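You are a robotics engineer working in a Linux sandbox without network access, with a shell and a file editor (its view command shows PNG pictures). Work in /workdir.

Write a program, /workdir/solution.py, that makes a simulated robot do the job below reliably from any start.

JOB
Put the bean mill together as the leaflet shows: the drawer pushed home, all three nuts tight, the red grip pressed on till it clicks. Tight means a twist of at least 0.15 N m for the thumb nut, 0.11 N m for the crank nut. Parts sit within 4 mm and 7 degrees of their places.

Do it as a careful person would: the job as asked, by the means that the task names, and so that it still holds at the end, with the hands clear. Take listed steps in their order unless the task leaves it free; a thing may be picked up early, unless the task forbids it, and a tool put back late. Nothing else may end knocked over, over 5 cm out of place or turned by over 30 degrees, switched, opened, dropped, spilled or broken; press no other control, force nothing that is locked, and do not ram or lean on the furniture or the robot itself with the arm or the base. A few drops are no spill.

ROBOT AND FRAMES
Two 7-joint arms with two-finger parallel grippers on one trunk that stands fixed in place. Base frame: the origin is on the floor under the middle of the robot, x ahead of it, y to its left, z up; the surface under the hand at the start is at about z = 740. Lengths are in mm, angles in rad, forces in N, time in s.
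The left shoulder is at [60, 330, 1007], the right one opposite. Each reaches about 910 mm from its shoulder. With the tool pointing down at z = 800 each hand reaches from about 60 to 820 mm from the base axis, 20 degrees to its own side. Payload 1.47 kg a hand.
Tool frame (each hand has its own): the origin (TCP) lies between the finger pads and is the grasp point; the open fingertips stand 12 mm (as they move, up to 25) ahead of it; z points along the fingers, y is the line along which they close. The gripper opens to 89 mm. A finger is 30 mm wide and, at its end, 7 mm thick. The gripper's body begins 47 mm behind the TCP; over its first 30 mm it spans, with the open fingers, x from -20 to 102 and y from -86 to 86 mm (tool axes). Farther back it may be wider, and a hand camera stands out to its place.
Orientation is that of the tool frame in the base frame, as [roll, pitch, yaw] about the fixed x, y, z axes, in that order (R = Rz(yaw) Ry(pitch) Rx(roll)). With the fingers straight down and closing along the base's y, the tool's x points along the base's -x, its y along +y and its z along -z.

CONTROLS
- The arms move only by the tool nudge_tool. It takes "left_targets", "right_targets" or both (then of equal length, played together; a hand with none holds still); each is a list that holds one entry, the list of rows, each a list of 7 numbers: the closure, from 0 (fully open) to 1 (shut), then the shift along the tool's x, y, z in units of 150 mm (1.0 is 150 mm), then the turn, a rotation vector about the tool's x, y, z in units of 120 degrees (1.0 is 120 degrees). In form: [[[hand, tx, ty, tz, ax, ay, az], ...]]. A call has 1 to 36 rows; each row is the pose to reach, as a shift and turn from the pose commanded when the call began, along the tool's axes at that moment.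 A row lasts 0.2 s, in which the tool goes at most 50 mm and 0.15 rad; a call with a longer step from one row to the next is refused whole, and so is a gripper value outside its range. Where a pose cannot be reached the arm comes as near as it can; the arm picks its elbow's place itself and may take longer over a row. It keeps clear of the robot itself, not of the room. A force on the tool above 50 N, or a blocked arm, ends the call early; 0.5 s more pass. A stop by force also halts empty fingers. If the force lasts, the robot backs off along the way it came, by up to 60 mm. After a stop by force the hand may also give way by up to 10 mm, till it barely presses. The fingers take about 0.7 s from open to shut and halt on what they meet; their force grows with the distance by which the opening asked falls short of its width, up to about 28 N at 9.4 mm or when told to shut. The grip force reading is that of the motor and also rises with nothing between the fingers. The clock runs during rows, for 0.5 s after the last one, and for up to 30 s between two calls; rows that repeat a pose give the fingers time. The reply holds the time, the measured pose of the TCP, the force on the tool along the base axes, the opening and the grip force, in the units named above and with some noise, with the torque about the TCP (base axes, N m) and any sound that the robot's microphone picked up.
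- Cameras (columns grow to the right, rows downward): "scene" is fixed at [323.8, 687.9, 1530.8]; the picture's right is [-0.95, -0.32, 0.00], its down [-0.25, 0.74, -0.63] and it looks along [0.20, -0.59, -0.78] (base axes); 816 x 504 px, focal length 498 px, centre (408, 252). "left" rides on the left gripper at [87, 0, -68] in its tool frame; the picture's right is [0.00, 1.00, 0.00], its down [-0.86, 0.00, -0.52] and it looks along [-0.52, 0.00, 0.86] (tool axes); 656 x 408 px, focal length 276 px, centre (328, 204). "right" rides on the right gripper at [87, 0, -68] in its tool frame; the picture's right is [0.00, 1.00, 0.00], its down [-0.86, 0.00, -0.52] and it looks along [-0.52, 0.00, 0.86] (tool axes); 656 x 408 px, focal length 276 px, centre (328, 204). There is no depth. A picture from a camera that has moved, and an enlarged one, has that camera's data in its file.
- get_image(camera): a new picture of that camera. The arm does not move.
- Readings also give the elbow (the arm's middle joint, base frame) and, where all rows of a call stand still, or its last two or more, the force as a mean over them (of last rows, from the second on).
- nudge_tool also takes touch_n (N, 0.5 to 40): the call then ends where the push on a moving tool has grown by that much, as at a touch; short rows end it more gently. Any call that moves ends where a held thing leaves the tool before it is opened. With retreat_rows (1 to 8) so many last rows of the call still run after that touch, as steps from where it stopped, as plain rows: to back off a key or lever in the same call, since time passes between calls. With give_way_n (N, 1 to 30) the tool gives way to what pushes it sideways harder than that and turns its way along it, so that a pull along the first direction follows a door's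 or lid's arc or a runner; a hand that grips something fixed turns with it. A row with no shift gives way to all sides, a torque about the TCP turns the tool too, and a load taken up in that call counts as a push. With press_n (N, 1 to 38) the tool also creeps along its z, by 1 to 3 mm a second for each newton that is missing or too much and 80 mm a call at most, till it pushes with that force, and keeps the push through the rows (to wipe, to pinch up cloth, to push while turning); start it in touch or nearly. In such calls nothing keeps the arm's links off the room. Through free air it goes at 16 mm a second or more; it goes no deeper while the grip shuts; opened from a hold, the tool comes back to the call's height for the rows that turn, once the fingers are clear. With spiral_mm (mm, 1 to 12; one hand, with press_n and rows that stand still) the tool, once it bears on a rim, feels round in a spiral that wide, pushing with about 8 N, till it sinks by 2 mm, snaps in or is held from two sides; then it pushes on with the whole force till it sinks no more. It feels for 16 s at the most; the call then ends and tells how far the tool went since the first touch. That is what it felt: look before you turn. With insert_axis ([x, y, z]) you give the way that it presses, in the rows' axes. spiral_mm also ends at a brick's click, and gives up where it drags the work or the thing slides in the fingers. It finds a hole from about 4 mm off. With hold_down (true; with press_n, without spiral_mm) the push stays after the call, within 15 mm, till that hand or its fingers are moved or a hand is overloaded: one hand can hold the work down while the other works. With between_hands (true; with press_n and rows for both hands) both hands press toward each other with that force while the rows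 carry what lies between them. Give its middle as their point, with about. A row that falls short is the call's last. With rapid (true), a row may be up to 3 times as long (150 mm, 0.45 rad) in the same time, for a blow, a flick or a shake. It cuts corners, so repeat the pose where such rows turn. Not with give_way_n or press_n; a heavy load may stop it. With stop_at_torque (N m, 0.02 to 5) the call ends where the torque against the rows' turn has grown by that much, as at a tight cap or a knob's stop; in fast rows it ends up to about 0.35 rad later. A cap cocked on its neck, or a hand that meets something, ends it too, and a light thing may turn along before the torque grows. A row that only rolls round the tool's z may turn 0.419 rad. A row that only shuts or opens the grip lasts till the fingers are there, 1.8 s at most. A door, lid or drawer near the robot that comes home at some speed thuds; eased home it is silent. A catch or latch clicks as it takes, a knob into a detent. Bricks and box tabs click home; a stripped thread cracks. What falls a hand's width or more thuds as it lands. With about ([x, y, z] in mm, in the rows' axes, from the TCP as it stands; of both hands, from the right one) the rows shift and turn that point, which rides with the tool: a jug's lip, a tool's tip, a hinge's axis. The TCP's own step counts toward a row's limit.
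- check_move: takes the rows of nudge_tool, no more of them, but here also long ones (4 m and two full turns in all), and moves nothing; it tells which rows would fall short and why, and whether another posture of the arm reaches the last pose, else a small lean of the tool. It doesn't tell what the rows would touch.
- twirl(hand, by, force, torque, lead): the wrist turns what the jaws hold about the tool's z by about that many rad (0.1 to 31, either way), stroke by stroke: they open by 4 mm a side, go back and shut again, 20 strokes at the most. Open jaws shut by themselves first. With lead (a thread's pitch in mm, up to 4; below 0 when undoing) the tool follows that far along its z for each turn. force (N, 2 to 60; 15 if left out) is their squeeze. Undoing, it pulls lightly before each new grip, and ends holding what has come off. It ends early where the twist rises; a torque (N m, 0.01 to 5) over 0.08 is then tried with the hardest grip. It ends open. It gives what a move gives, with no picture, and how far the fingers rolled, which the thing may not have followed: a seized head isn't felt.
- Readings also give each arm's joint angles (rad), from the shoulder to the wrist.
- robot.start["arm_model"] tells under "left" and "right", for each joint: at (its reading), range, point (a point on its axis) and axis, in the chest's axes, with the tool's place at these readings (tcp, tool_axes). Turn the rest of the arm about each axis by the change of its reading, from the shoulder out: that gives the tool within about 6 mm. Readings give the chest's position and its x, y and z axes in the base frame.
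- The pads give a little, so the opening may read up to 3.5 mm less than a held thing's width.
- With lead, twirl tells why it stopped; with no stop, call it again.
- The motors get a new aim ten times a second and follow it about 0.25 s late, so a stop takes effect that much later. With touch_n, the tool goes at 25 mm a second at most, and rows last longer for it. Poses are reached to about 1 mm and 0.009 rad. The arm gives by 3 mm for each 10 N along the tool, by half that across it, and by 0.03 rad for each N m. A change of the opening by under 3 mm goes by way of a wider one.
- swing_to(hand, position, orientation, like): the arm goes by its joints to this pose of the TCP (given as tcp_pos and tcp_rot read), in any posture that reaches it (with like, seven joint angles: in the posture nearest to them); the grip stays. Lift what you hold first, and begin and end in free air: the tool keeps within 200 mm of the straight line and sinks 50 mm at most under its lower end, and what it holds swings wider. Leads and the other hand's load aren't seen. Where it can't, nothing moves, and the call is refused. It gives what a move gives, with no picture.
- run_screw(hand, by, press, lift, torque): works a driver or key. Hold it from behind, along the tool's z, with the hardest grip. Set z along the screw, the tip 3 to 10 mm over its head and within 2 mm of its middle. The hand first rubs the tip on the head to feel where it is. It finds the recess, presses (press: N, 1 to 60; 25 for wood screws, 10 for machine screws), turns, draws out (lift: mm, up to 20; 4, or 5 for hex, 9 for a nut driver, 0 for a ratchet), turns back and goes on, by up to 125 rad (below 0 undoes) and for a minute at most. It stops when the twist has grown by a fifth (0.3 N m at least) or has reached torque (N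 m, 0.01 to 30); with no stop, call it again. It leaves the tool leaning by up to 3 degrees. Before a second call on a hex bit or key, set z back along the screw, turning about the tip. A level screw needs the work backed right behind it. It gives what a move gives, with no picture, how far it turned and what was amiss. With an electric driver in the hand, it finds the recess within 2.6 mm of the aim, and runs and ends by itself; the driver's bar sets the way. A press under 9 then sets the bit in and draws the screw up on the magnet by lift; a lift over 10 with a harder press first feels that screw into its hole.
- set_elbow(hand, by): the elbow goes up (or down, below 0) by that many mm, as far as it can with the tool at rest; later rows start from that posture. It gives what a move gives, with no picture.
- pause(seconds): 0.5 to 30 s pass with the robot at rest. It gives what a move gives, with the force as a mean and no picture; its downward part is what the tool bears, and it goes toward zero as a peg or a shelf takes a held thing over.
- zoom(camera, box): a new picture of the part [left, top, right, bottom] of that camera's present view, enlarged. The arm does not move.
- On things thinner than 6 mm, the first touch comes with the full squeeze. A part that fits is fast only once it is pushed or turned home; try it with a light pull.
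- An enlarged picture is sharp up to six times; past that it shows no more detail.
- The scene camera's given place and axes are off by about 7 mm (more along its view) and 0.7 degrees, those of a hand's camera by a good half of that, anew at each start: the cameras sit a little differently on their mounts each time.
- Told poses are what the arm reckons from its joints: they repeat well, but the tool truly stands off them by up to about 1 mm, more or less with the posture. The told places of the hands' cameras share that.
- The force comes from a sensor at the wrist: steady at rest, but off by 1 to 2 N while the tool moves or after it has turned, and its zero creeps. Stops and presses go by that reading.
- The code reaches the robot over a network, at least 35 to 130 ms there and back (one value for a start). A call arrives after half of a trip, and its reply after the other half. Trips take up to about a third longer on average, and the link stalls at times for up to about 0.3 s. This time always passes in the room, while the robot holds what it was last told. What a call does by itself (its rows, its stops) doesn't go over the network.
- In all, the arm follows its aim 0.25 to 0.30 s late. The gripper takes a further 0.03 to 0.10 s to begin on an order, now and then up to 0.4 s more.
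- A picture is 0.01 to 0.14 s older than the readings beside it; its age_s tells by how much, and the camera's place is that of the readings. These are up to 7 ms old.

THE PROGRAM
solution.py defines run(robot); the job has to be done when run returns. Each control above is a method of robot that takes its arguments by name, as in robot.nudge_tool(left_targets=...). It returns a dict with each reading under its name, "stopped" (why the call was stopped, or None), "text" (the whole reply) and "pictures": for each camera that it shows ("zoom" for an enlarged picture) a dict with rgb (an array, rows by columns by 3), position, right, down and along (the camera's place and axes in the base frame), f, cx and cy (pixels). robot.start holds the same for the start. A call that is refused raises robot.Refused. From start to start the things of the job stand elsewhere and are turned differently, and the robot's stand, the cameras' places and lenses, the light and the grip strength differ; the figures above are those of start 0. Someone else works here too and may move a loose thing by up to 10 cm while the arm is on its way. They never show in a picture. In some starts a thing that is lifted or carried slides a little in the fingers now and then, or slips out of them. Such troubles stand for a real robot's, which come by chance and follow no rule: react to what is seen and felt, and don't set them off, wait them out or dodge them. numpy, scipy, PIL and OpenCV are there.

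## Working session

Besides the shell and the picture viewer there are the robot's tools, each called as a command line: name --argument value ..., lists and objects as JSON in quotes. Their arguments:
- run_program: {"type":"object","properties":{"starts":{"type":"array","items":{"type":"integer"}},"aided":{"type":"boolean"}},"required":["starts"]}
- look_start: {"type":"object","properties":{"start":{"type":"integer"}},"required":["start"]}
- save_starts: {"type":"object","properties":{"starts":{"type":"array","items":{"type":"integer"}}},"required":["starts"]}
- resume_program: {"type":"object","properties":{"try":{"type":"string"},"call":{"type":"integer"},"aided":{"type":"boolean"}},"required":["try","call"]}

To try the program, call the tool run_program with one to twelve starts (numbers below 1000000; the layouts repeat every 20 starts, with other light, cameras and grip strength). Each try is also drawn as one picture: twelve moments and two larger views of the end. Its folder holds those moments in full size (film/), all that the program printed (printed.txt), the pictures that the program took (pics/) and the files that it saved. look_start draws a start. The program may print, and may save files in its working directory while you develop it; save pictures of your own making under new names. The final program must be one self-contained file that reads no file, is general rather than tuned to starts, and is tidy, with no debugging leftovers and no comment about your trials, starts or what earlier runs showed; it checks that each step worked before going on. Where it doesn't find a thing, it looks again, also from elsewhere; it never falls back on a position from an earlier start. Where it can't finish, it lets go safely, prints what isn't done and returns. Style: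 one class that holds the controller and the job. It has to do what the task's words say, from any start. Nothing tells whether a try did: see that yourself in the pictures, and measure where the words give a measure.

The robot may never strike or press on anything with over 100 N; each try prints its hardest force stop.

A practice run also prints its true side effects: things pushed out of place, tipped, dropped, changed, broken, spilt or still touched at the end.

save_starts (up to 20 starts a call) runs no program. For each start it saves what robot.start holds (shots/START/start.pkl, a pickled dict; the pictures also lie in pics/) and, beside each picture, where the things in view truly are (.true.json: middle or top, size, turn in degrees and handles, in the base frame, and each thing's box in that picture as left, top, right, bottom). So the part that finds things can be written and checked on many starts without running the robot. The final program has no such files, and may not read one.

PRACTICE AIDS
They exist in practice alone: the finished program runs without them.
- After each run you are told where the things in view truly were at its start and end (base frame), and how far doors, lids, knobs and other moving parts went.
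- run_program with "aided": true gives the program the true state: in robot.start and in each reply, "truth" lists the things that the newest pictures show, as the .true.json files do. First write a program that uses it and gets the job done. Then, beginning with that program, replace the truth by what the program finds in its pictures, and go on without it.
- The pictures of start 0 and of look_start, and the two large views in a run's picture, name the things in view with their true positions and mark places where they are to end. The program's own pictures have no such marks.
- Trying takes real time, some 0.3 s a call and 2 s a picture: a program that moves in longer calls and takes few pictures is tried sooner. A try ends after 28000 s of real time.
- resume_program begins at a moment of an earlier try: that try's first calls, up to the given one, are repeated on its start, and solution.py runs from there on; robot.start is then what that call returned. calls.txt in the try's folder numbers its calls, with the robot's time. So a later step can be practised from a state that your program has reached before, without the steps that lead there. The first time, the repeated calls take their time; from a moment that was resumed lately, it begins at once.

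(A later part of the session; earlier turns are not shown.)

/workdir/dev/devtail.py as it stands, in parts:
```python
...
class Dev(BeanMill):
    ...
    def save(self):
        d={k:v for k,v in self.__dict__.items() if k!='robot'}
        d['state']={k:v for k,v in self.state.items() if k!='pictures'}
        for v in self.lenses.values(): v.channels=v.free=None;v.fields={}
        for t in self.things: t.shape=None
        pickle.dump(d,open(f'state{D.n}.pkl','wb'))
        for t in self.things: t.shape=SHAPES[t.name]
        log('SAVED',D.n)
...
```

run_program --starts '[133,134,135,136,137,138,139,140,141,142,143,144]'

```text
start 133: the program ran to its end; ended at 1805 s after 584 calls; force stops 0; side effects: none; picture: runs/039_start133/film.png
truly, at the start (base frame, mm): mill stand middle [523.0, -5.0, 823.0], turned -88.0 degrees; meal drawer middle [366.0, 70.0, 756.0], turned 132.0 degrees; bearing bush middle [644.0, -124.0, 750.0], turned 34.0 degrees; mill spindle middle [569.0, -155.0, 817.0], turned -84.0 degrees; cone burr middle [344.0, -226.0, 754.0], turned -139.0 degrees; ring burr middle [496.0, 202.0, 753.0], turned -133.0 degrees; feed auger middle [408.0, 215.0, 756.0], turned -168.0 degrees; bean hopper middle [639.0, 247.0, 769.0], turned -73.0 degrees; bearing bridge middle [475.0, -373.0, 755.0], turned 22.0 degrees; mill crank middle [324.0, -76.0, 752.0], turned 101.0 degrees; thumb nut middle [451.0, -191.0, 747.0], turned -2.0 degrees; thumb nut middle [705.0, -303.0, 747.0], turned 57.0 degrees; crank nut middle [417.0, -47.0, 748.0], turned -63.0 degrees; crank grip middle [632.0, -50.0, 757.0], turned -123.0 degrees; spindle block middle [572.0, -179.0, 752.0], turned -84.0 degrees; chilli dish middle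 [353.0, 390.0, 750.0], turned 90.0 degrees
truly, at the end (base frame, mm): mill stand middle [522.0, -5.0, 823.0], turned -88.0 degrees; meal drawer middle [517.0, -5.0, 771.0], turned -88.0 degrees; bearing bush middle [532.0, -4.0, 801.0], turned 120.0 degrees; mill spindle middle [533.0, -4.0, 865.0], turned -86.0 degrees; cone burr middle [532.0, -4.0, 825.0], turned -172.0 degrees; ring burr middle [533.0, -5.0, 815.0], turned 93.0 degrees; feed auger middle [533.0, -4.0, 855.0], turned 98.0 degrees; bean hopper middle [534.0, -4.0, 851.0], turned -153.0 degrees; bearing bridge middle [533.0, -5.0, 895.0], turned 91.0 degrees; mill crank middle [536.0, -42.0, 924.0], turned -86.0 degrees; thumb nut middle [534.0, -73.0, 897.0], turned -68.0 degrees; thumb nut middle [530.0, 63.0, 898.0], turned 14.0 degrees; crank nut middle [533.0, -5.0, 933.0], turned 177.0 degrees; crank grip middle [539.0, -81.0, 934.0], turned -43.0 degrees; chilli dish middle [353.0, 390.0, 750.0], turned 90.0 degrees; sauce pot lid middle [353.0, 464.0, 745.0], turned 90.0 degrees
Trouble: the drawer is not where it was.
Trouble: the drawer slipped out of the fingers.
Trouble: the ring burr slipped out of the fingers.
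Trouble: the thumb nut slipped out of the fingers.
The bean mill is assembled.

start 134: the program ran to its end; ended at 1670 s after 506 calls; force stops 0; side effects: none; picture: runs/039_start134/film.png
truly, at the start (base frame, mm): mill stand middle [391.0, 24.0, 823.0], turned -94.0 degrees; meal drawer middle [268.0, 214.0, 756.0], turned 140.0 degrees; bearing bush middle [494.0, -97.0, 750.0], turned -173.0 degrees; mill spindle middle [503.0, -198.0, 817.0], turned -107.0 degrees; cone burr middle [355.0, 353.0, 754.0], turned -93.0 degrees; ring burr middle [452.0, 246.0, 753.0], turned -88.0 degrees; feed auger middle [524.0, 43.0, 756.0], turned 124.0 degrees; bean hopper middle [634.0, 330.0, 769.0], turned 146.0 degrees; bearing bridge middle [263.0, 18.0, 755.0], turned -97.0 degrees; mill crank middle [379.0, -170.0, 752.0], turned 92.0 degrees; thumb nut middle [395.0, -272.0, 747.0], turned 16.0 degrees; thumb nut middle [241.0, -323.0, 747.0], turned -55.0 degrees; crank nut middle [213.0, -169.0, 748.0], turned -36.0 degrees; crank grip middle [237.0, -108.0, 757.0], turned 78.0 degrees; spindle block middle [496.0, -221.0, 752.0], turned -107.0 degrees; mill leaflet middle [677.0, 0.0, 873.0], turned -90.0 degrees
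truly, at the end (base frame, mm): mill stand middle [390.0, 24.0, 823.0], turned -94.0 degrees; meal drawer middle [385.0, 24.0, 771.0], turned -94.0 degrees; bearing bush middle [400.0, 23.0, 800.0], turned -145.0 degrees; mill spindle middle [401.0, 23.0, 865.0], turned -93.0 degrees; cone burr middle [401.0, 23.0, 825.0], turned 179.0 degrees; ring burr middle [400.0, 23.0, 815.0], turned -95.0 degrees; feed auger middle [401.0, 23.0, 855.0], turned 88.0 degrees; bean hopper middle [401.0, 23.0, 851.0], turned 126.0 degrees; bearing bridge middle [401.0, 23.0, 895.0], turned -94.0 degrees; mill crank middle [400.0, -15.0, 923.0], turned -92.0 degrees; thumb nut middle [395.0, -45.0, 897.0], turned -44.0 degrees; thumb nut middle [405.0, 91.0, 898.0], turned -155.0 degrees; crank nut middle [401.0, 22.0, 933.0], turned 47.0 degrees; crank grip middle [398.0, -54.0, 934.0], turned 107.0 degrees; chilli dish middle [253.0, 440.0, 750.0], turned 90.0 degrees; parcel tin middle [368.0, 530.0, 758.0], turned -91.0 degrees
Trouble: the drawer does not go into its slot.
Trouble: the ring burr slipped out of the fingers.
The bean mill is assembled.

start 135: the program ran to its end; ended at 1356 s after 440 calls; force stops 0; side effects: none; picture: runs/039_start135/film.png
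truly, at the start (base frame, mm): mill stand middle [521.0, 151.0, 823.0], turned -88.0 degrees; meal drawer middle [397.0, 345.0, 756.0], turned 167.0 degrees; bearing bush middle [648.0, 53.0, 750.0], turned 97.0 degrees; mill spindle middle [517.0, -10.0, 817.0], turned -117.0 degrees; cone burr middle [594.0, 338.0, 754.0], turned 47.0 degrees; ring burr middle [488.0, 321.0, 753.0], turned -180.0 degrees; feed auger middle [637.0, 136.0, 756.0], turned 138.0 degrees; bean hopper middle [627.0, 500.0, 769.0], turned 10.0 degrees; bearing bridge middle [387.0, 195.0, 755.0], turned -62.0 degrees; mill crank middle [532.0, -209.0, 752.0], turned -15.0 degrees; thumb nut middle [331.0, -22.0, 747.0], turned -32.0 degrees; thumb nut middle [643.0, -145.0, 747.0], turned 61.0 degrees; crank nut middle [383.0, 6.0, 748.0], turned -84.0 degrees; crank grip middle [484.0, -134.0, 757.0], turned 119.0 degrees; spindle block middle [506.0, -31.0, 752.0], turned -117.0 degrees; mill leaflet middle [780.0, 118.0, 873.0], turned -90.0 degrees
truly, at the end (base frame, mm): mill stand middle [520.0, 152.0, 823.0], turned -88.0 degrees; meal drawer middle [515.0, 150.0, 771.0], turned -88.0 degrees; bearing bush middle [530.0, 152.0, 800.0], turned -164.0 degrees; mill spindle middle [530.0, 152.0, 865.0], turned 2.0 degrees; cone burr middle [530.0, 152.0, 825.0], turned 96.0 degrees; ring burr middle [530.0, 152.0, 815.0], turned -88.0 degrees; feed auger middle [530.0, 152.0, 855.0], turned -174.0 degrees; bean hopper middle [529.0, 152.0, 851.0], turned -40.0 degrees; bearing bridge middle [530.0, 152.0, 895.0], turned -88.0 degrees; mill crank middle [532.0, 115.0, 924.0], turned -88.0 degrees; thumb nut middle [528.0, 220.0, 898.0], turned 46.0 degrees; thumb nut middle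 [533.0, 84.0, 897.0], turned 9.0 degrees; crank nut middle [530.0, 152.0, 932.0], turned 63.0 degrees; crank grip middle [533.0, 76.0, 935.0], turned 122.0 degrees; chilli dish middle [353.0, 590.0, 750.0], turned 90.0 degrees; sauce pot lid middle [353.0, 664.0, 745.0], turned 90.0 degrees
The bean mill is assembled.

start 136: the program ran to its end; ended at 1358 s after 444 calls; force stops 0; side effects: none; picture: runs/039_start136/film.png
truly, at the start (base frame, mm): mill stand middle [629.0, 142.0, 823.0], turned 178.0 degrees; meal drawer middle [420.0, 310.0, 756.0], turned -75.0 degrees; bearing bush middle [522.0, -233.0, 750.0], turned -23.0 degrees; mill spindle middle [594.0, -84.0, 817.0], turned -93.0 degrees; cone burr middle [518.0, 342.0, 754.0], turned 37.0 degrees; ring burr middle [622.0, 307.0, 753.0], turned -175.0 degrees; feed auger middle [397.0, 217.0, 756.0], turned -108.0 degrees; bean hopper middle [800.0, 429.0, 769.0], turned 52.0 degrees; bearing bridge middle [409.0, 153.0, 755.0], turned -178.0 degrees; mill crank middle [518.0, 3.0, 752.0], turned 4.0 degrees; thumb nut middle [473.0, 226.0, 747.0], turned 122.0 degrees; thumb nut middle [683.0, -46.0, 747.0], turned -18.0 degrees; crank nut middle [399.0, -9.0, 748.0], turned -37.0 degrees; crank grip middle [511.0, -128.0, 757.0], turned -98.0 degrees; chilli dish middle [403.0, 540.0, 750.0], turned 90.0 degrees; spindle block middle [593.0, -108.0, 752.0], turned -93.0 degrees
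truly, at the end (base frame, mm): mill stand middle [629.0, 143.0, 823.0], turned 178.0 degrees; meal drawer middle [630.0, 148.0, 771.0], turned 178.0 degrees; mill spindle middle [629.0, 133.0, 865.0], turned 90.0 degrees; cone burr middle [629.0, 133.0, 825.0], turned -176.0 degrees; ring burr middle [629.0, 132.0, 815.0], turned -1.0 degrees; feed auger middle [629.0, 133.0, 855.0], turned 93.0 degrees; bean hopper middle [629.0, 131.0, 851.0], turned 137.0 degrees; bearing bridge middle [629.0, 133.0, 895.0], turned 179.0 degrees; mill crank middle [591.0, 132.0, 923.0], turned -179.0 degrees; thumb nut middle [697.0, 131.0, 898.0], turned 147.0 degrees; thumb nut middle [561.0, 135.0, 897.0], turned -112.0 degrees; crank nut middle [629.0, 133.0, 933.0], turned -131.0 degrees; crank grip middle [552.0, 131.0, 934.0], turned -67.0 degrees; chilli dish middle [403.0, 540.0, 750.0], turned 90.0 degrees; sauce pot lid middle [403.0, 614.0, 745.0], turned 90.0 degrees; parcel tin middle [518.0, 630.0, 758.0], turned -91.0 degrees
Trouble: the ring burr is not where it was.
The bean mill is assembled.

start 137: the program ran to its end; ended at 1400 s after 444 calls; force stops 0; side effects: none; picture: runs/039_start137/film.png
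truly, at the start (base frame, mm): mill stand middle [564.0, 8.0, 823.0], turned -15.0 degrees; meal drawer middle [426.0, 218.0, 756.0], turned 167.0 degrees; bearing bush middle [579.0, -291.0, 750.0], turned -71.0 degrees; mill spindle middle [642.0, -211.0, 817.0], turned -80.0 degrees; cone burr middle [508.0, 148.0, 754.0], turned -151.0 degrees; ring burr middle [562.0, 232.0, 753.0], turned 30.0 degrees; feed auger middle [545.0, 339.0, 756.0], turned 9.0 degrees; bean hopper middle [734.0, 326.0, 769.0], turned 87.0 degrees; bearing bridge middle [389.0, -4.0, 755.0], turned -75.0 degrees; mill crank middle [536.0, -228.0, 752.0], turned -15.0 degrees; thumb nut middle [523.0, -148.0, 747.0], turned 101.0 degrees; thumb nut middle [508.0, -342.0, 747.0], turned -16.0 degrees; crank nut middle [583.0, -134.0, 748.0], turned -93.0 degrees; crank grip middle [397.0, -185.0, 757.0], turned -49.0 degrees; spindle block middle [646.0, -235.0, 752.0], turned -80.0 degrees; chilli dish middle [403.0, 440.0, 750.0], turned 90.0 degrees
truly, at the end (base frame, mm): mill stand middle [564.0, 9.0, 823.0], turned -15.0 degrees; meal drawer middle [563.0, 3.0, 771.0], turned -15.0 degrees; bearing bush middle [566.0, 18.0, 800.0], turned -122.0 degrees; mill spindle middle [566.0, 18.0, 865.0], turned -110.0 degrees; cone burr middle [566.0, 18.0, 825.0], turned 74.0 degrees; ring burr middle [566.0, 18.0, 815.0], turned -15.0 degrees; feed auger middle [566.0, 18.0, 855.0], turned -16.0 degrees; bean hopper middle [565.0, 19.0, 851.0], turned 56.0 degrees; bearing bridge middle [567.0, 18.0, 895.0], turned -15.0 degrees; mill crank middle [603.0, 8.0, 923.0], turned -16.0 degrees; thumb nut middle [632.0, 1.0, 897.0], turned 2.0 degrees; thumb nut middle [500.0, 36.0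, 898.0], turned 76.0 degrees; crank nut middle [567.0, 18.0, 932.0], turned -84.0 degrees; crank grip middle [640.0, -3.0, 934.0], turned -19.0 degrees; chilli dish middle [403.0, 440.0, 750.0], turned 90.0 degrees; sauce pot lid middle [403.0, 514.0, 745.0], turned 90.0 degrees
Trouble: the bush is not where it was.
Trouble: the ring burr slipped out of the fingers.
The bean mill is assembled.

start 138: the program ran to its end; ended at 1364 s after 452 calls; force stops 0; side effects: none; picture: runs/039_start138/film.png
truly, at the start (base frame, mm): mill stand middle [617.0, 137.0, 823.0], turned -90.0 degrees; meal drawer middle [470.0, 263.0, 756.0], turned -82.0 degrees; bearing bush middle [739.0, -63.0, 750.0], turned 138.0 degrees; mill spindle middle [698.0, -56.0, 817.0], turned -91.0 degrees; cone burr middle [513.0, 99.0, 754.0], turned -172.0 degrees; ring burr middle [631.0, 320.0, 753.0], turned -97.0 degrees; feed auger middle [734.0, 22.0, 756.0], turned 121.0 degrees; bean hopper middle [778.0, 429.0, 769.0], turned 72.0 degrees; bearing bridge middle [428.0, 29.0, 755.0], turned 109.0 degrees; mill crank middle [531.0, -31.0, 752.0], turned 119.0 degrees; thumb nut middle [457.0, -138.0, 747.0], turned -1.0 degrees; thumb nut middle [691.0, -233.0, 747.0], turned 101.0 degrees; crank nut middle [603.0, -37.0, 748.0], turned 99.0 degrees; crank grip middle [604.0, -146.0, 757.0], turned -36.0 degrees; chilli dish middle [453.0, 540.0, 750.0], turned 90.0 degrees
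truly, at the end (base frame, mm): mill stand middle [617.0, 137.0, 823.0], turned -90.0 degrees; meal drawer middle [611.0, 137.0, 771.0], turned -90.0 degrees; mill spindle middle [628.0, 136.0, 865.0], turned -4.0 degrees; cone burr middle [628.0, 137.0, 825.0], turned 179.0 degrees; ring burr middle [627.0, 137.0, 815.0], turned -90.0 degrees; feed auger middle [628.0, 136.0, 855.0], turned 179.0 degrees; bean hopper middle [628.0, 136.0, 851.0], turned 45.0 degrees; bearing bridge middle [627.0, 136.0, 895.0], turned 90.0 degrees; mill crank middle [627.0, 99.0, 924.0], turned -91.0 degrees; thumb nut middle [627.0, 205.0, 898.0], turned 59.0 degrees; thumb nut middle [627.0, 69.0, 897.0], turned 41.0 degrees; crank nut middle [628.0, 135.0, 932.0], turned 111.0 degrees; crank grip middle [627.0, 59.0, 934.0], turned -46.0 degrees; chilli dish middle [453.0, 540.0, 750.0], turned 90.0 degrees; sauce pot lid middle [453.0, 614.0, 745.0], turned 90.0 degrees; sauce pot lid middle [453.0, 690.0, 745.0], turned 90.0 degrees
The bean mill is assembled.

start 139: the program ran to its end; ended at 1308 s after 404 calls; force stops 0; side effects: none; picture: runs/039_start139/film.png
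truly, at the start (base frame, mm): mill stand middle [554.0, 101.0, 823.0], turned -85.0 degrees; meal drawer middle [428.0, 92.0, 756.0], turned -176.0 degrees; bearing bush middle [703.0, 129.0, 750.0], turned -46.0 degrees; mill spindle middle [591.0, -43.0, 817.0], turned -73.0 degrees; cone burr middle [542.0, 237.0, 754.0], turned 158.0 degrees; ring burr middle [442.0, 303.0, 753.0], turned 81.0 degrees; feed auger middle [683.0, 280.0, 756.0], turned -124.0 degrees; bean hopper middle [859.0, 356.0, 769.0], turned -132.0 degrees; bearing bridge middle [466.0, -119.0, 755.0], turned 84.0 degrees; mill crank middle [683.0, -70.0, 752.0], turned -90.0 degrees; thumb nut middle [569.0, -236.0, 747.0], turned 35.0 degrees; thumb nut middle [631.0, -276.0, 747.0], turned 30.0 degrees; crank nut middle [526.0, -172.0, 748.0], turned 179.0 degrees; crank grip middle [750.0, -281.0, 757.0], turned 148.0 degrees; spindle block middle [598.0, -66.0, 752.0], turned -73.0 degrees; chilli dish middle [453.0, 490.0, 750.0], turned 90.0 degrees
truly, at the end (base frame, mm): mill stand middle [554.0, 101.0, 823.0], turned -85.0 degrees; meal drawer middle [548.0, 100.0, 771.0], turned -85.0 degrees; bearing bush middle [564.0, 102.0, 800.0], turned -38.0 degrees; mill spindle middle [564.0, 102.0, 865.0], turned -84.0 degrees; cone burr middle [564.0, 102.0, 825.0], turned 100.0 degrees; ring burr middle [563.0, 101.0, 815.0], turned 97.0 degrees; feed auger middle [564.0, 102.0, 855.0], turned -171.0 degrees; bean hopper middle [563.0, 100.0, 851.0], turned -103.0 degrees; bearing bridge middle [564.0, 102.0, 895.0], turned 96.0 degrees; mill crank middle [568.0, 65.0, 924.0], turned -83.0 degrees; thumb nut middle [570.0, 34.0, 897.0], turned -43.0 degrees; thumb nut middle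 [557.0, 169.0, 898.0], turned 131.0 degrees; crank nut middle [564.0, 101.0, 932.0], turned -140.0 degrees; crank grip middle [573.0, 26.0, 935.0], turned -176.0 degrees; chilli dish middle [453.0, 490.0, 750.0], turned 90.0 degrees; sauce pot lid middle [453.0, 564.0, 745.0], turned 90.0 degrees
The bean mill is assembled.

start 140: the program ran to its end; ended at 1333 s after 423 calls; force stops 0; side effects: none; picture: runs/039_start140/film.png
truly, at the start (base frame, mm): mill stand middle [557.0, 98.0, 823.0], turned -87.0 degrees; meal drawer middle [432.0, 411.0, 756.0], turned -52.0 degrees; bearing bush middle [612.0, -165.0, 750.0], turned 57.0 degrees; mill spindle middle [643.0, -44.0, 817.0], turned -76.0 degrees; cone burr middle [409.0, 237.0, 754.0], turned 73.0 degrees; ring burr middle [555.0, 316.0, 753.0], turned -177.0 degrees; feed auger middle [681.0, 64.0, 756.0], turned -137.0 degrees; bean hopper middle [692.0, 398.0, 769.0], turned 1.0 degrees; bearing bridge middle [394.0, -4.0, 755.0], turned -80.0 degrees; mill crank middle [533.0, -63.0, 752.0], turned -30.0 degrees; thumb nut middle [670.0, 174.0, 747.0], turned -65.0 degrees; thumb nut middle [455.0, 112.0, 747.0], turned 89.0 degrees; crank nut middle [424.0, -183.0, 748.0], turned 74.0 degrees; crank grip middle [368.0, -170.0, 757.0], turned 4.0 degrees; spindle block middle [648.0, -67.0, 752.0], turned -76.0 degrees
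truly, at the end (base frame, mm): mill stand middle [557.0, 98.0, 823.0], turned -87.0 degrees; meal drawer middle [552.0, 97.0, 771.0], turned -87.0 degrees; bearing bush middle [567.0, 98.0, 801.0], turned 60.0 degrees; mill spindle middle [567.0, 98.0, 865.0], turned -177.0 degrees; cone burr middle [567.0, 98.0, 825.0], turned -83.0 degrees; ring burr middle [567.0, 99.0, 815.0], turned 94.0 degrees; feed auger middle [567.0, 98.0, 855.0], turned 96.0 degrees; bean hopper middle [568.0, 98.0, 851.0], turned -40.0 degrees; bearing bridge middle [566.0, 98.0, 895.0], turned -87.0 degrees; mill crank middle [569.0, 61.0, 924.0], turned -87.0 degrees; thumb nut middle [563.0, 166.0, 898.0], turned -71.0 degrees; thumb nut middle [571.0, 31.0, 897.0], turned -55.0 degrees; crank nut middle [567.0, 97.0, 932.0], turned -26.0 degrees; crank grip middle [571.0, 22.0, 934.0], turned 36.0 degrees; chilli dish middle [403.0, 540.0, 750.0], turned 90.0 degrees; sauce pot lid middle [403.0, 614.0, 745.0], turned 90.0 degrees
The bean mill is assembled.

start 141: the program ran to its end; ended at 1413 s after 456 calls; force stops 0; side effects: none; picture: runs/039_start141/film.png
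truly, at the start (base frame, mm): mill stand middle [539.0, 118.0, 823.0], turned -83.0 degrees; meal drawer middle [600.0, 310.0, 756.0], turned 5.0 degrees; bearing bush middle [560.0, -81.0, 750.0], turned 7.0 degrees; mill spindle middle [644.0, -92.0, 817.0], turned -83.0 degrees; cone burr middle [374.0, 292.0, 754.0], turned 60.0 degrees; ring burr middle [490.0, 286.0, 753.0], turned 124.0 degrees; feed auger middle [650.0, 183.0, 756.0], turned 173.0 degrees; bean hopper middle [699.0, 438.0, 769.0], turned -168.0 degrees; bearing bridge middle [516.0, -22.0, 755.0], turned -180.0 degrees; mill crank middle [516.0, -191.0, 752.0], turned -57.0 degrees; thumb nut middle [682.0, 49.0, 747.0], turned -146.0 degrees; thumb nut middle [384.0, 176.0, 747.0], turned -125.0 degrees; crank nut middle [422.0, 66.0, 748.0], turned -68.0 degrees; crank grip middle [410.0, -234.0, 757.0], turned -55.0 degrees; spindle block middle [647.0, -116.0, 752.0], turned -83.0 degrees; chilli dish middle [403.0, 540.0, 750.0], turned 90.0 degrees
truly, at the end (base frame, mm): mill stand middle [539.0, 118.0, 823.0], turned -83.0 degrees; meal drawer middle [533.0, 118.0, 771.0], turned -83.0 degrees; bearing bush middle [549.0, 119.0, 801.0], turned 8.0 degrees; mill spindle middle [549.0, 119.0, 865.0], turned -83.0 degrees; cone burr middle [549.0, 119.0, 825.0], turned 10.0 degrees; ring burr middle [548.0, 119.0, 815.0], turned 97.0 degrees; feed auger middle [549.0, 119.0, 855.0], turned 100.0 degrees; bean hopper middle [548.0, 119.0, 851.0], turned -175.0 degrees; bearing bridge middle [549.0, 118.0, 895.0], turned 97.0 degrees; mill crank middle [554.0, 81.0, 923.0], turned -83.0 degrees; thumb nut middle [557.0, 52.0, 897.0], turned 129.0 degrees; thumb nut middle [540.0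, 187.0, 898.0], turned -46.0 degrees; crank nut middle [549.0, 118.0, 933.0], turned -44.0 degrees; crank grip middle [559.0, 43.0, 934.0], turned -17.0 degrees; chilli dish middle [403.0, 540.0, 750.0], turned 90.0 degrees; sauce pot lid middle [403.0, 614.0, 745.0], turned 90.0 degrees
Trouble: the drawer is not where it was.
Trouble: the drawer slipped out of the fingers.
The bean mill is assembled.

start 142: the program ran to its end; ended at 1377 s after 456 calls; force stops 0; side effects: none; picture: runs/039_start142/film.png
truly, at the start (base frame, mm): mill stand middle [456.0, 96.0, 823.0], turned -1.0 degrees; meal drawer middle [273.0, 52.0, 756.0], turned 175.0 degrees; bearing bush middle [590.0, -232.0, 750.0], turned -70.0 degrees; mill spindle middle [548.0, -156.0, 817.0], turned -90.0 degrees; cone burr middle [319.0, 191.0, 754.0], turned 97.0 degrees; ring burr middle [417.0, 273.0, 753.0], turned -8.0 degrees; feed auger middle [725.0, 208.0, 756.0], turned 71.0 degrees; bean hopper middle [551.0, 296.0, 769.0], turned -83.0 degrees; bearing bridge middle [402.0, -38.0, 755.0], turned 170.0 degrees; mill crank middle [408.0, -194.0, 752.0], turned 35.0 degrees; thumb nut middle [533.0, -59.0, 747.0], turned 50.0 degrees; thumb nut middle [276.0, -37.0, 747.0], turned 57.0 degrees; crank nut middle [284.0, -188.0, 748.0], turned -176.0 degrees; crank grip middle [269.0, -137.0, 757.0], turned -10.0 degrees; spindle block middle [548.0, -180.0, 752.0], turned -90.0 degrees; mill leaflet middle [718.0, -80.0, 873.0], turned -90.0 degrees
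truly, at the end (base frame, mm): mill stand middle [456.0, 97.0, 823.0], turned -1.0 degrees; meal drawer middle [456.0, 91.0, 771.0], turned -1.0 degrees; bearing bush middle [456.0, 107.0, 800.0], turned -176.0 degrees; mill spindle middle [456.0, 107.0, 865.0], turned 179.0 degrees; cone burr middle [456.0, 107.0, 825.0], turned 3.0 degrees; ring burr middle [456.0, 106.0, 815.0], turned -2.0 degrees; feed auger middle [456.0, 107.0, 855.0], turned 2.0 degrees; bean hopper middle [457.0, 106.0, 851.0], turned -1.0 degrees; bearing bridge middle [457.0, 107.0, 895.0], turned -1.0 degrees; mill crank middle [493.0, 107.0, 924.0], turned 0.0 degrees; thumb nut middle [388.0, 108.0, 898.0], turned 157.0 degrees; thumb nut middle [524.0, 105.0, 897.0], turned -13.0 degrees; crank nut middle [457.0, 107.0, 932.0], turned 158.0 degrees; crank grip middle [532.0, 107.0, 935.0], turned 33.0 degrees; chilli dish middle [303.0, 440.0, 750.0], turned 90.0 degrees; sauce pot lid middle [303.0, 514.0, 745.0], turned 90.0 degrees
The bean mill is assembled.

start 143: the program ran to its end; ended at 1615 s after 457 calls; force stops 0; side effects: none; picture: runs/039_start143/film.png
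truly, at the start (base frame, mm): mill stand middle [555.0, 112.0, 823.0], turned -90.0 degrees; meal drawer middle [424.0, 246.0, 756.0], turned -89.0 degrees; bearing bush middle [559.0, -93.0, 750.0], turned 69.0 degrees; mill spindle middle [665.0, -28.0, 817.0], turned -100.0 degrees; cone burr middle [429.0, 329.0, 754.0], turned -175.0 degrees; ring burr middle [623.0, 279.0, 753.0], turned 154.0 degrees; feed auger middle [672.0, 77.0, 756.0], turned -150.0 degrees; bean hopper middle [667.0, 436.0, 769.0], turned 55.0 degrees; bearing bridge middle [396.0, 96.0, 755.0], turned -101.0 degrees; mill crank middle [502.0, -177.0, 752.0], turned -82.0 degrees; thumb nut middle [402.0, -44.0, 747.0], turned -32.0 degrees; thumb nut middle [500.0, -36.0, 747.0], turned -82.0 degrees; crank nut middle [658.0, -240.0, 748.0], turned -43.0 degrees; crank grip middle [433.0, -241.0, 757.0], turned -38.0 degrees; spindle block middle [661.0, -51.0, 752.0], turned -100.0 degrees; mill leaflet middle [825.0, 114.0, 873.0], turned -90.0 degrees
truly, at the end (base frame, mm): mill stand middle [555.0, 112.0, 823.0], turned -90.0 degrees; meal drawer middle [549.0, 111.0, 771.0], turned -90.0 degrees; bearing bush middle [565.0, 112.0, 800.0], turned 68.0 degrees; cone burr middle [565.0, 112.0, 825.0], turned 93.0 degrees; ring burr middle [564.0, 112.0, 815.0], turned 89.0 degrees; feed auger middle [565.0, 112.0, 855.0], turned -177.0 degrees; bean hopper middle [564.0, 111.0, 851.0], turned 125.0 degrees; bearing bridge middle [565.0, 112.0, 895.0], turned -90.0 degrees; mill crank middle [565.0, 75.0, 924.0], turned -90.0 degrees; thumb nut middle [565.0, 180.0, 898.0], turned 36.0 degrees; thumb nut middle [565.0, 44.0, 897.0], turned -139.0 degrees; crank nut middle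 [565.0, 112.0, 932.0], turned -7.0 degrees; crank grip middle [565.0, 36.0, 935.0], turned -8.0 degrees; chilli dish middle [403.0, 540.0, 750.0], turned 90.0 degrees; parcel tin middle [518.0, 630.0, 758.0], turned -91.0 degrees
Trouble: the fingers did not close on the bridge.
The bean mill is assembled.

start 144: the program ran to its end; ended at 1480 s after 461 calls; force stops 0; side effects: none; picture: runs/039_start144/film.png
truly, at the start (base frame, mm): mill stand middle [477.0, 104.0, 823.0], turned 161.0 degrees; meal drawer middle [305.0, 229.0, 756.0], turned 156.0 degrees; bearing bush middle [285.0, -227.0, 750.0], turned -135.0 degrees; mill spindle middle [569.0, -31.0, 817.0], turned -89.0 degrees; cone burr middle [421.0, 231.0, 754.0], turned -66.0 degrees; ring burr middle [401.0, 357.0, 753.0], turned -61.0 degrees; feed auger middle [493.0, -39.0, 756.0], turned 41.0 degrees; bean hopper middle [534.0, 421.0, 769.0], turned 71.0 degrees; bearing bridge middle [283.0, 44.0, 755.0], turned -107.0 degrees; mill crank middle [306.0, -141.0, 752.0], turned -143.0 degrees; thumb nut middle [442.0, -226.0, 747.0], turned -90.0 degrees; thumb nut middle [395.0, -269.0, 747.0], turned 33.0 degrees; crank nut middle [372.0, -62.0, 748.0], turned 37.0 degrees; crank grip middle [434.0, -60.0, 757.0], turned -157.0 degrees; spindle block middle [569.0, -55.0, 752.0], turned -89.0 degrees; mill leaflet middle [726.0, 50.0, 873.0], turned -88.0 degrees
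truly, at the end (base frame, mm): mill stand middle [477.0, 104.0, 823.0], turned 161.0 degrees; meal drawer middle [479.0, 110.0, 771.0], turned 161.0 degrees; bearing bush middle [474.0, 95.0, 800.0], turned -109.0 degrees; mill spindle middle [474.0, 95.0, 865.0], turned -105.0 degrees; cone burr middle [474.0, 95.0, 825.0], turned -101.0 degrees; ring burr middle [474.0, 95.0, 815.0], turned -19.0 degrees; feed auger middle [474.0, 95.0, 855.0], turned -12.0 degrees; bean hopper middle [475.0, 96.0, 851.0], turned 71.0 degrees; bearing bridge middle [474.0, 95.0, 895.0], turned -19.0 degrees; mill crank middle [437.0, 105.0, 923.0], turned 165.0 degrees; thumb nut middle [409.0, 117.0, 897.0], turned -166.0 degrees; thumb nut middle [538.0, 73.0, 898.0], turned 101.0 degrees; crank nut middle [473.0, 96.0, 933.0], turned 38.0 degrees; crank grip middle [400.0, 115.0, 933.0], turned -112.0 degrees; parcel tin middle [418.0, 630.0, 758.0], turned -91.0 degrees; tin cover middle [538.0, 630.0, 747.0], turned -88.0 degrees
Trouble: the drawer slipped out of the fingers.
Trouble: the bridge slipped out of the fingers.
The bean mill is assembled.
```

```bash
cd /workdir; python3 - <<'E'
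from PIL import Image,ImageDraw
import glob
I=Image.new('RGB',(4*480,3*400))
for i,s in enumerate(range(133,145)):
    F=sorted(glob.glob(f'runs/039_start{s}/pics/*_zoom.png'),key=lambda f:int(f.split('/')[-1].split('_')[0]))
    im=Image.open(f'runs/039_start{s}/film.png').crop((80,600,560,1000))
    ImageDraw.Draw(im).text((4,4),str(s),fill=(255,0,0));I.paste(im,(480*(i%4),400*(i//4)))
I.save('/tmp/ends.png')
E
ls runs/039_start133 runs/039_start133/film; cmp solution.py final_039.py && echo same; for s in 133 134 143; do grep -c twirl runs/039_start$s/calls.txt; done; grep twirl runs/039_start143/calls.txt | tr '\n' ';'
```

```text
runs/039_start133:
calls.txt
film
film.png
pics
printed.txt
solution.py

runs/039_start133/film:
00_0s.png
01_39s.png
02_65s.png
03_140s.png
04_281s.png
05_400s.png
06_501s.png
07_705s.png
08_1005s.png
09_1393s.png
10_1621s.png
11_1805s.png
same
13
13
15
312 741.4 s twirl;313 801.7 s twirl;314 822.3 s twirl;325 904.0 s twirl;326 964.5 s twirl;327 1030.7 s twirl;328 1051.5 s twirl;329 1063.0 s twirl;339 1141.3 s twirl;340 1206.1 s twirl;341 1217.8 s twirl;397 1384.1 s twirl;398 1460.9 s twirl;416 1526.4 s twirl;429 1556.5 s twirl;
```

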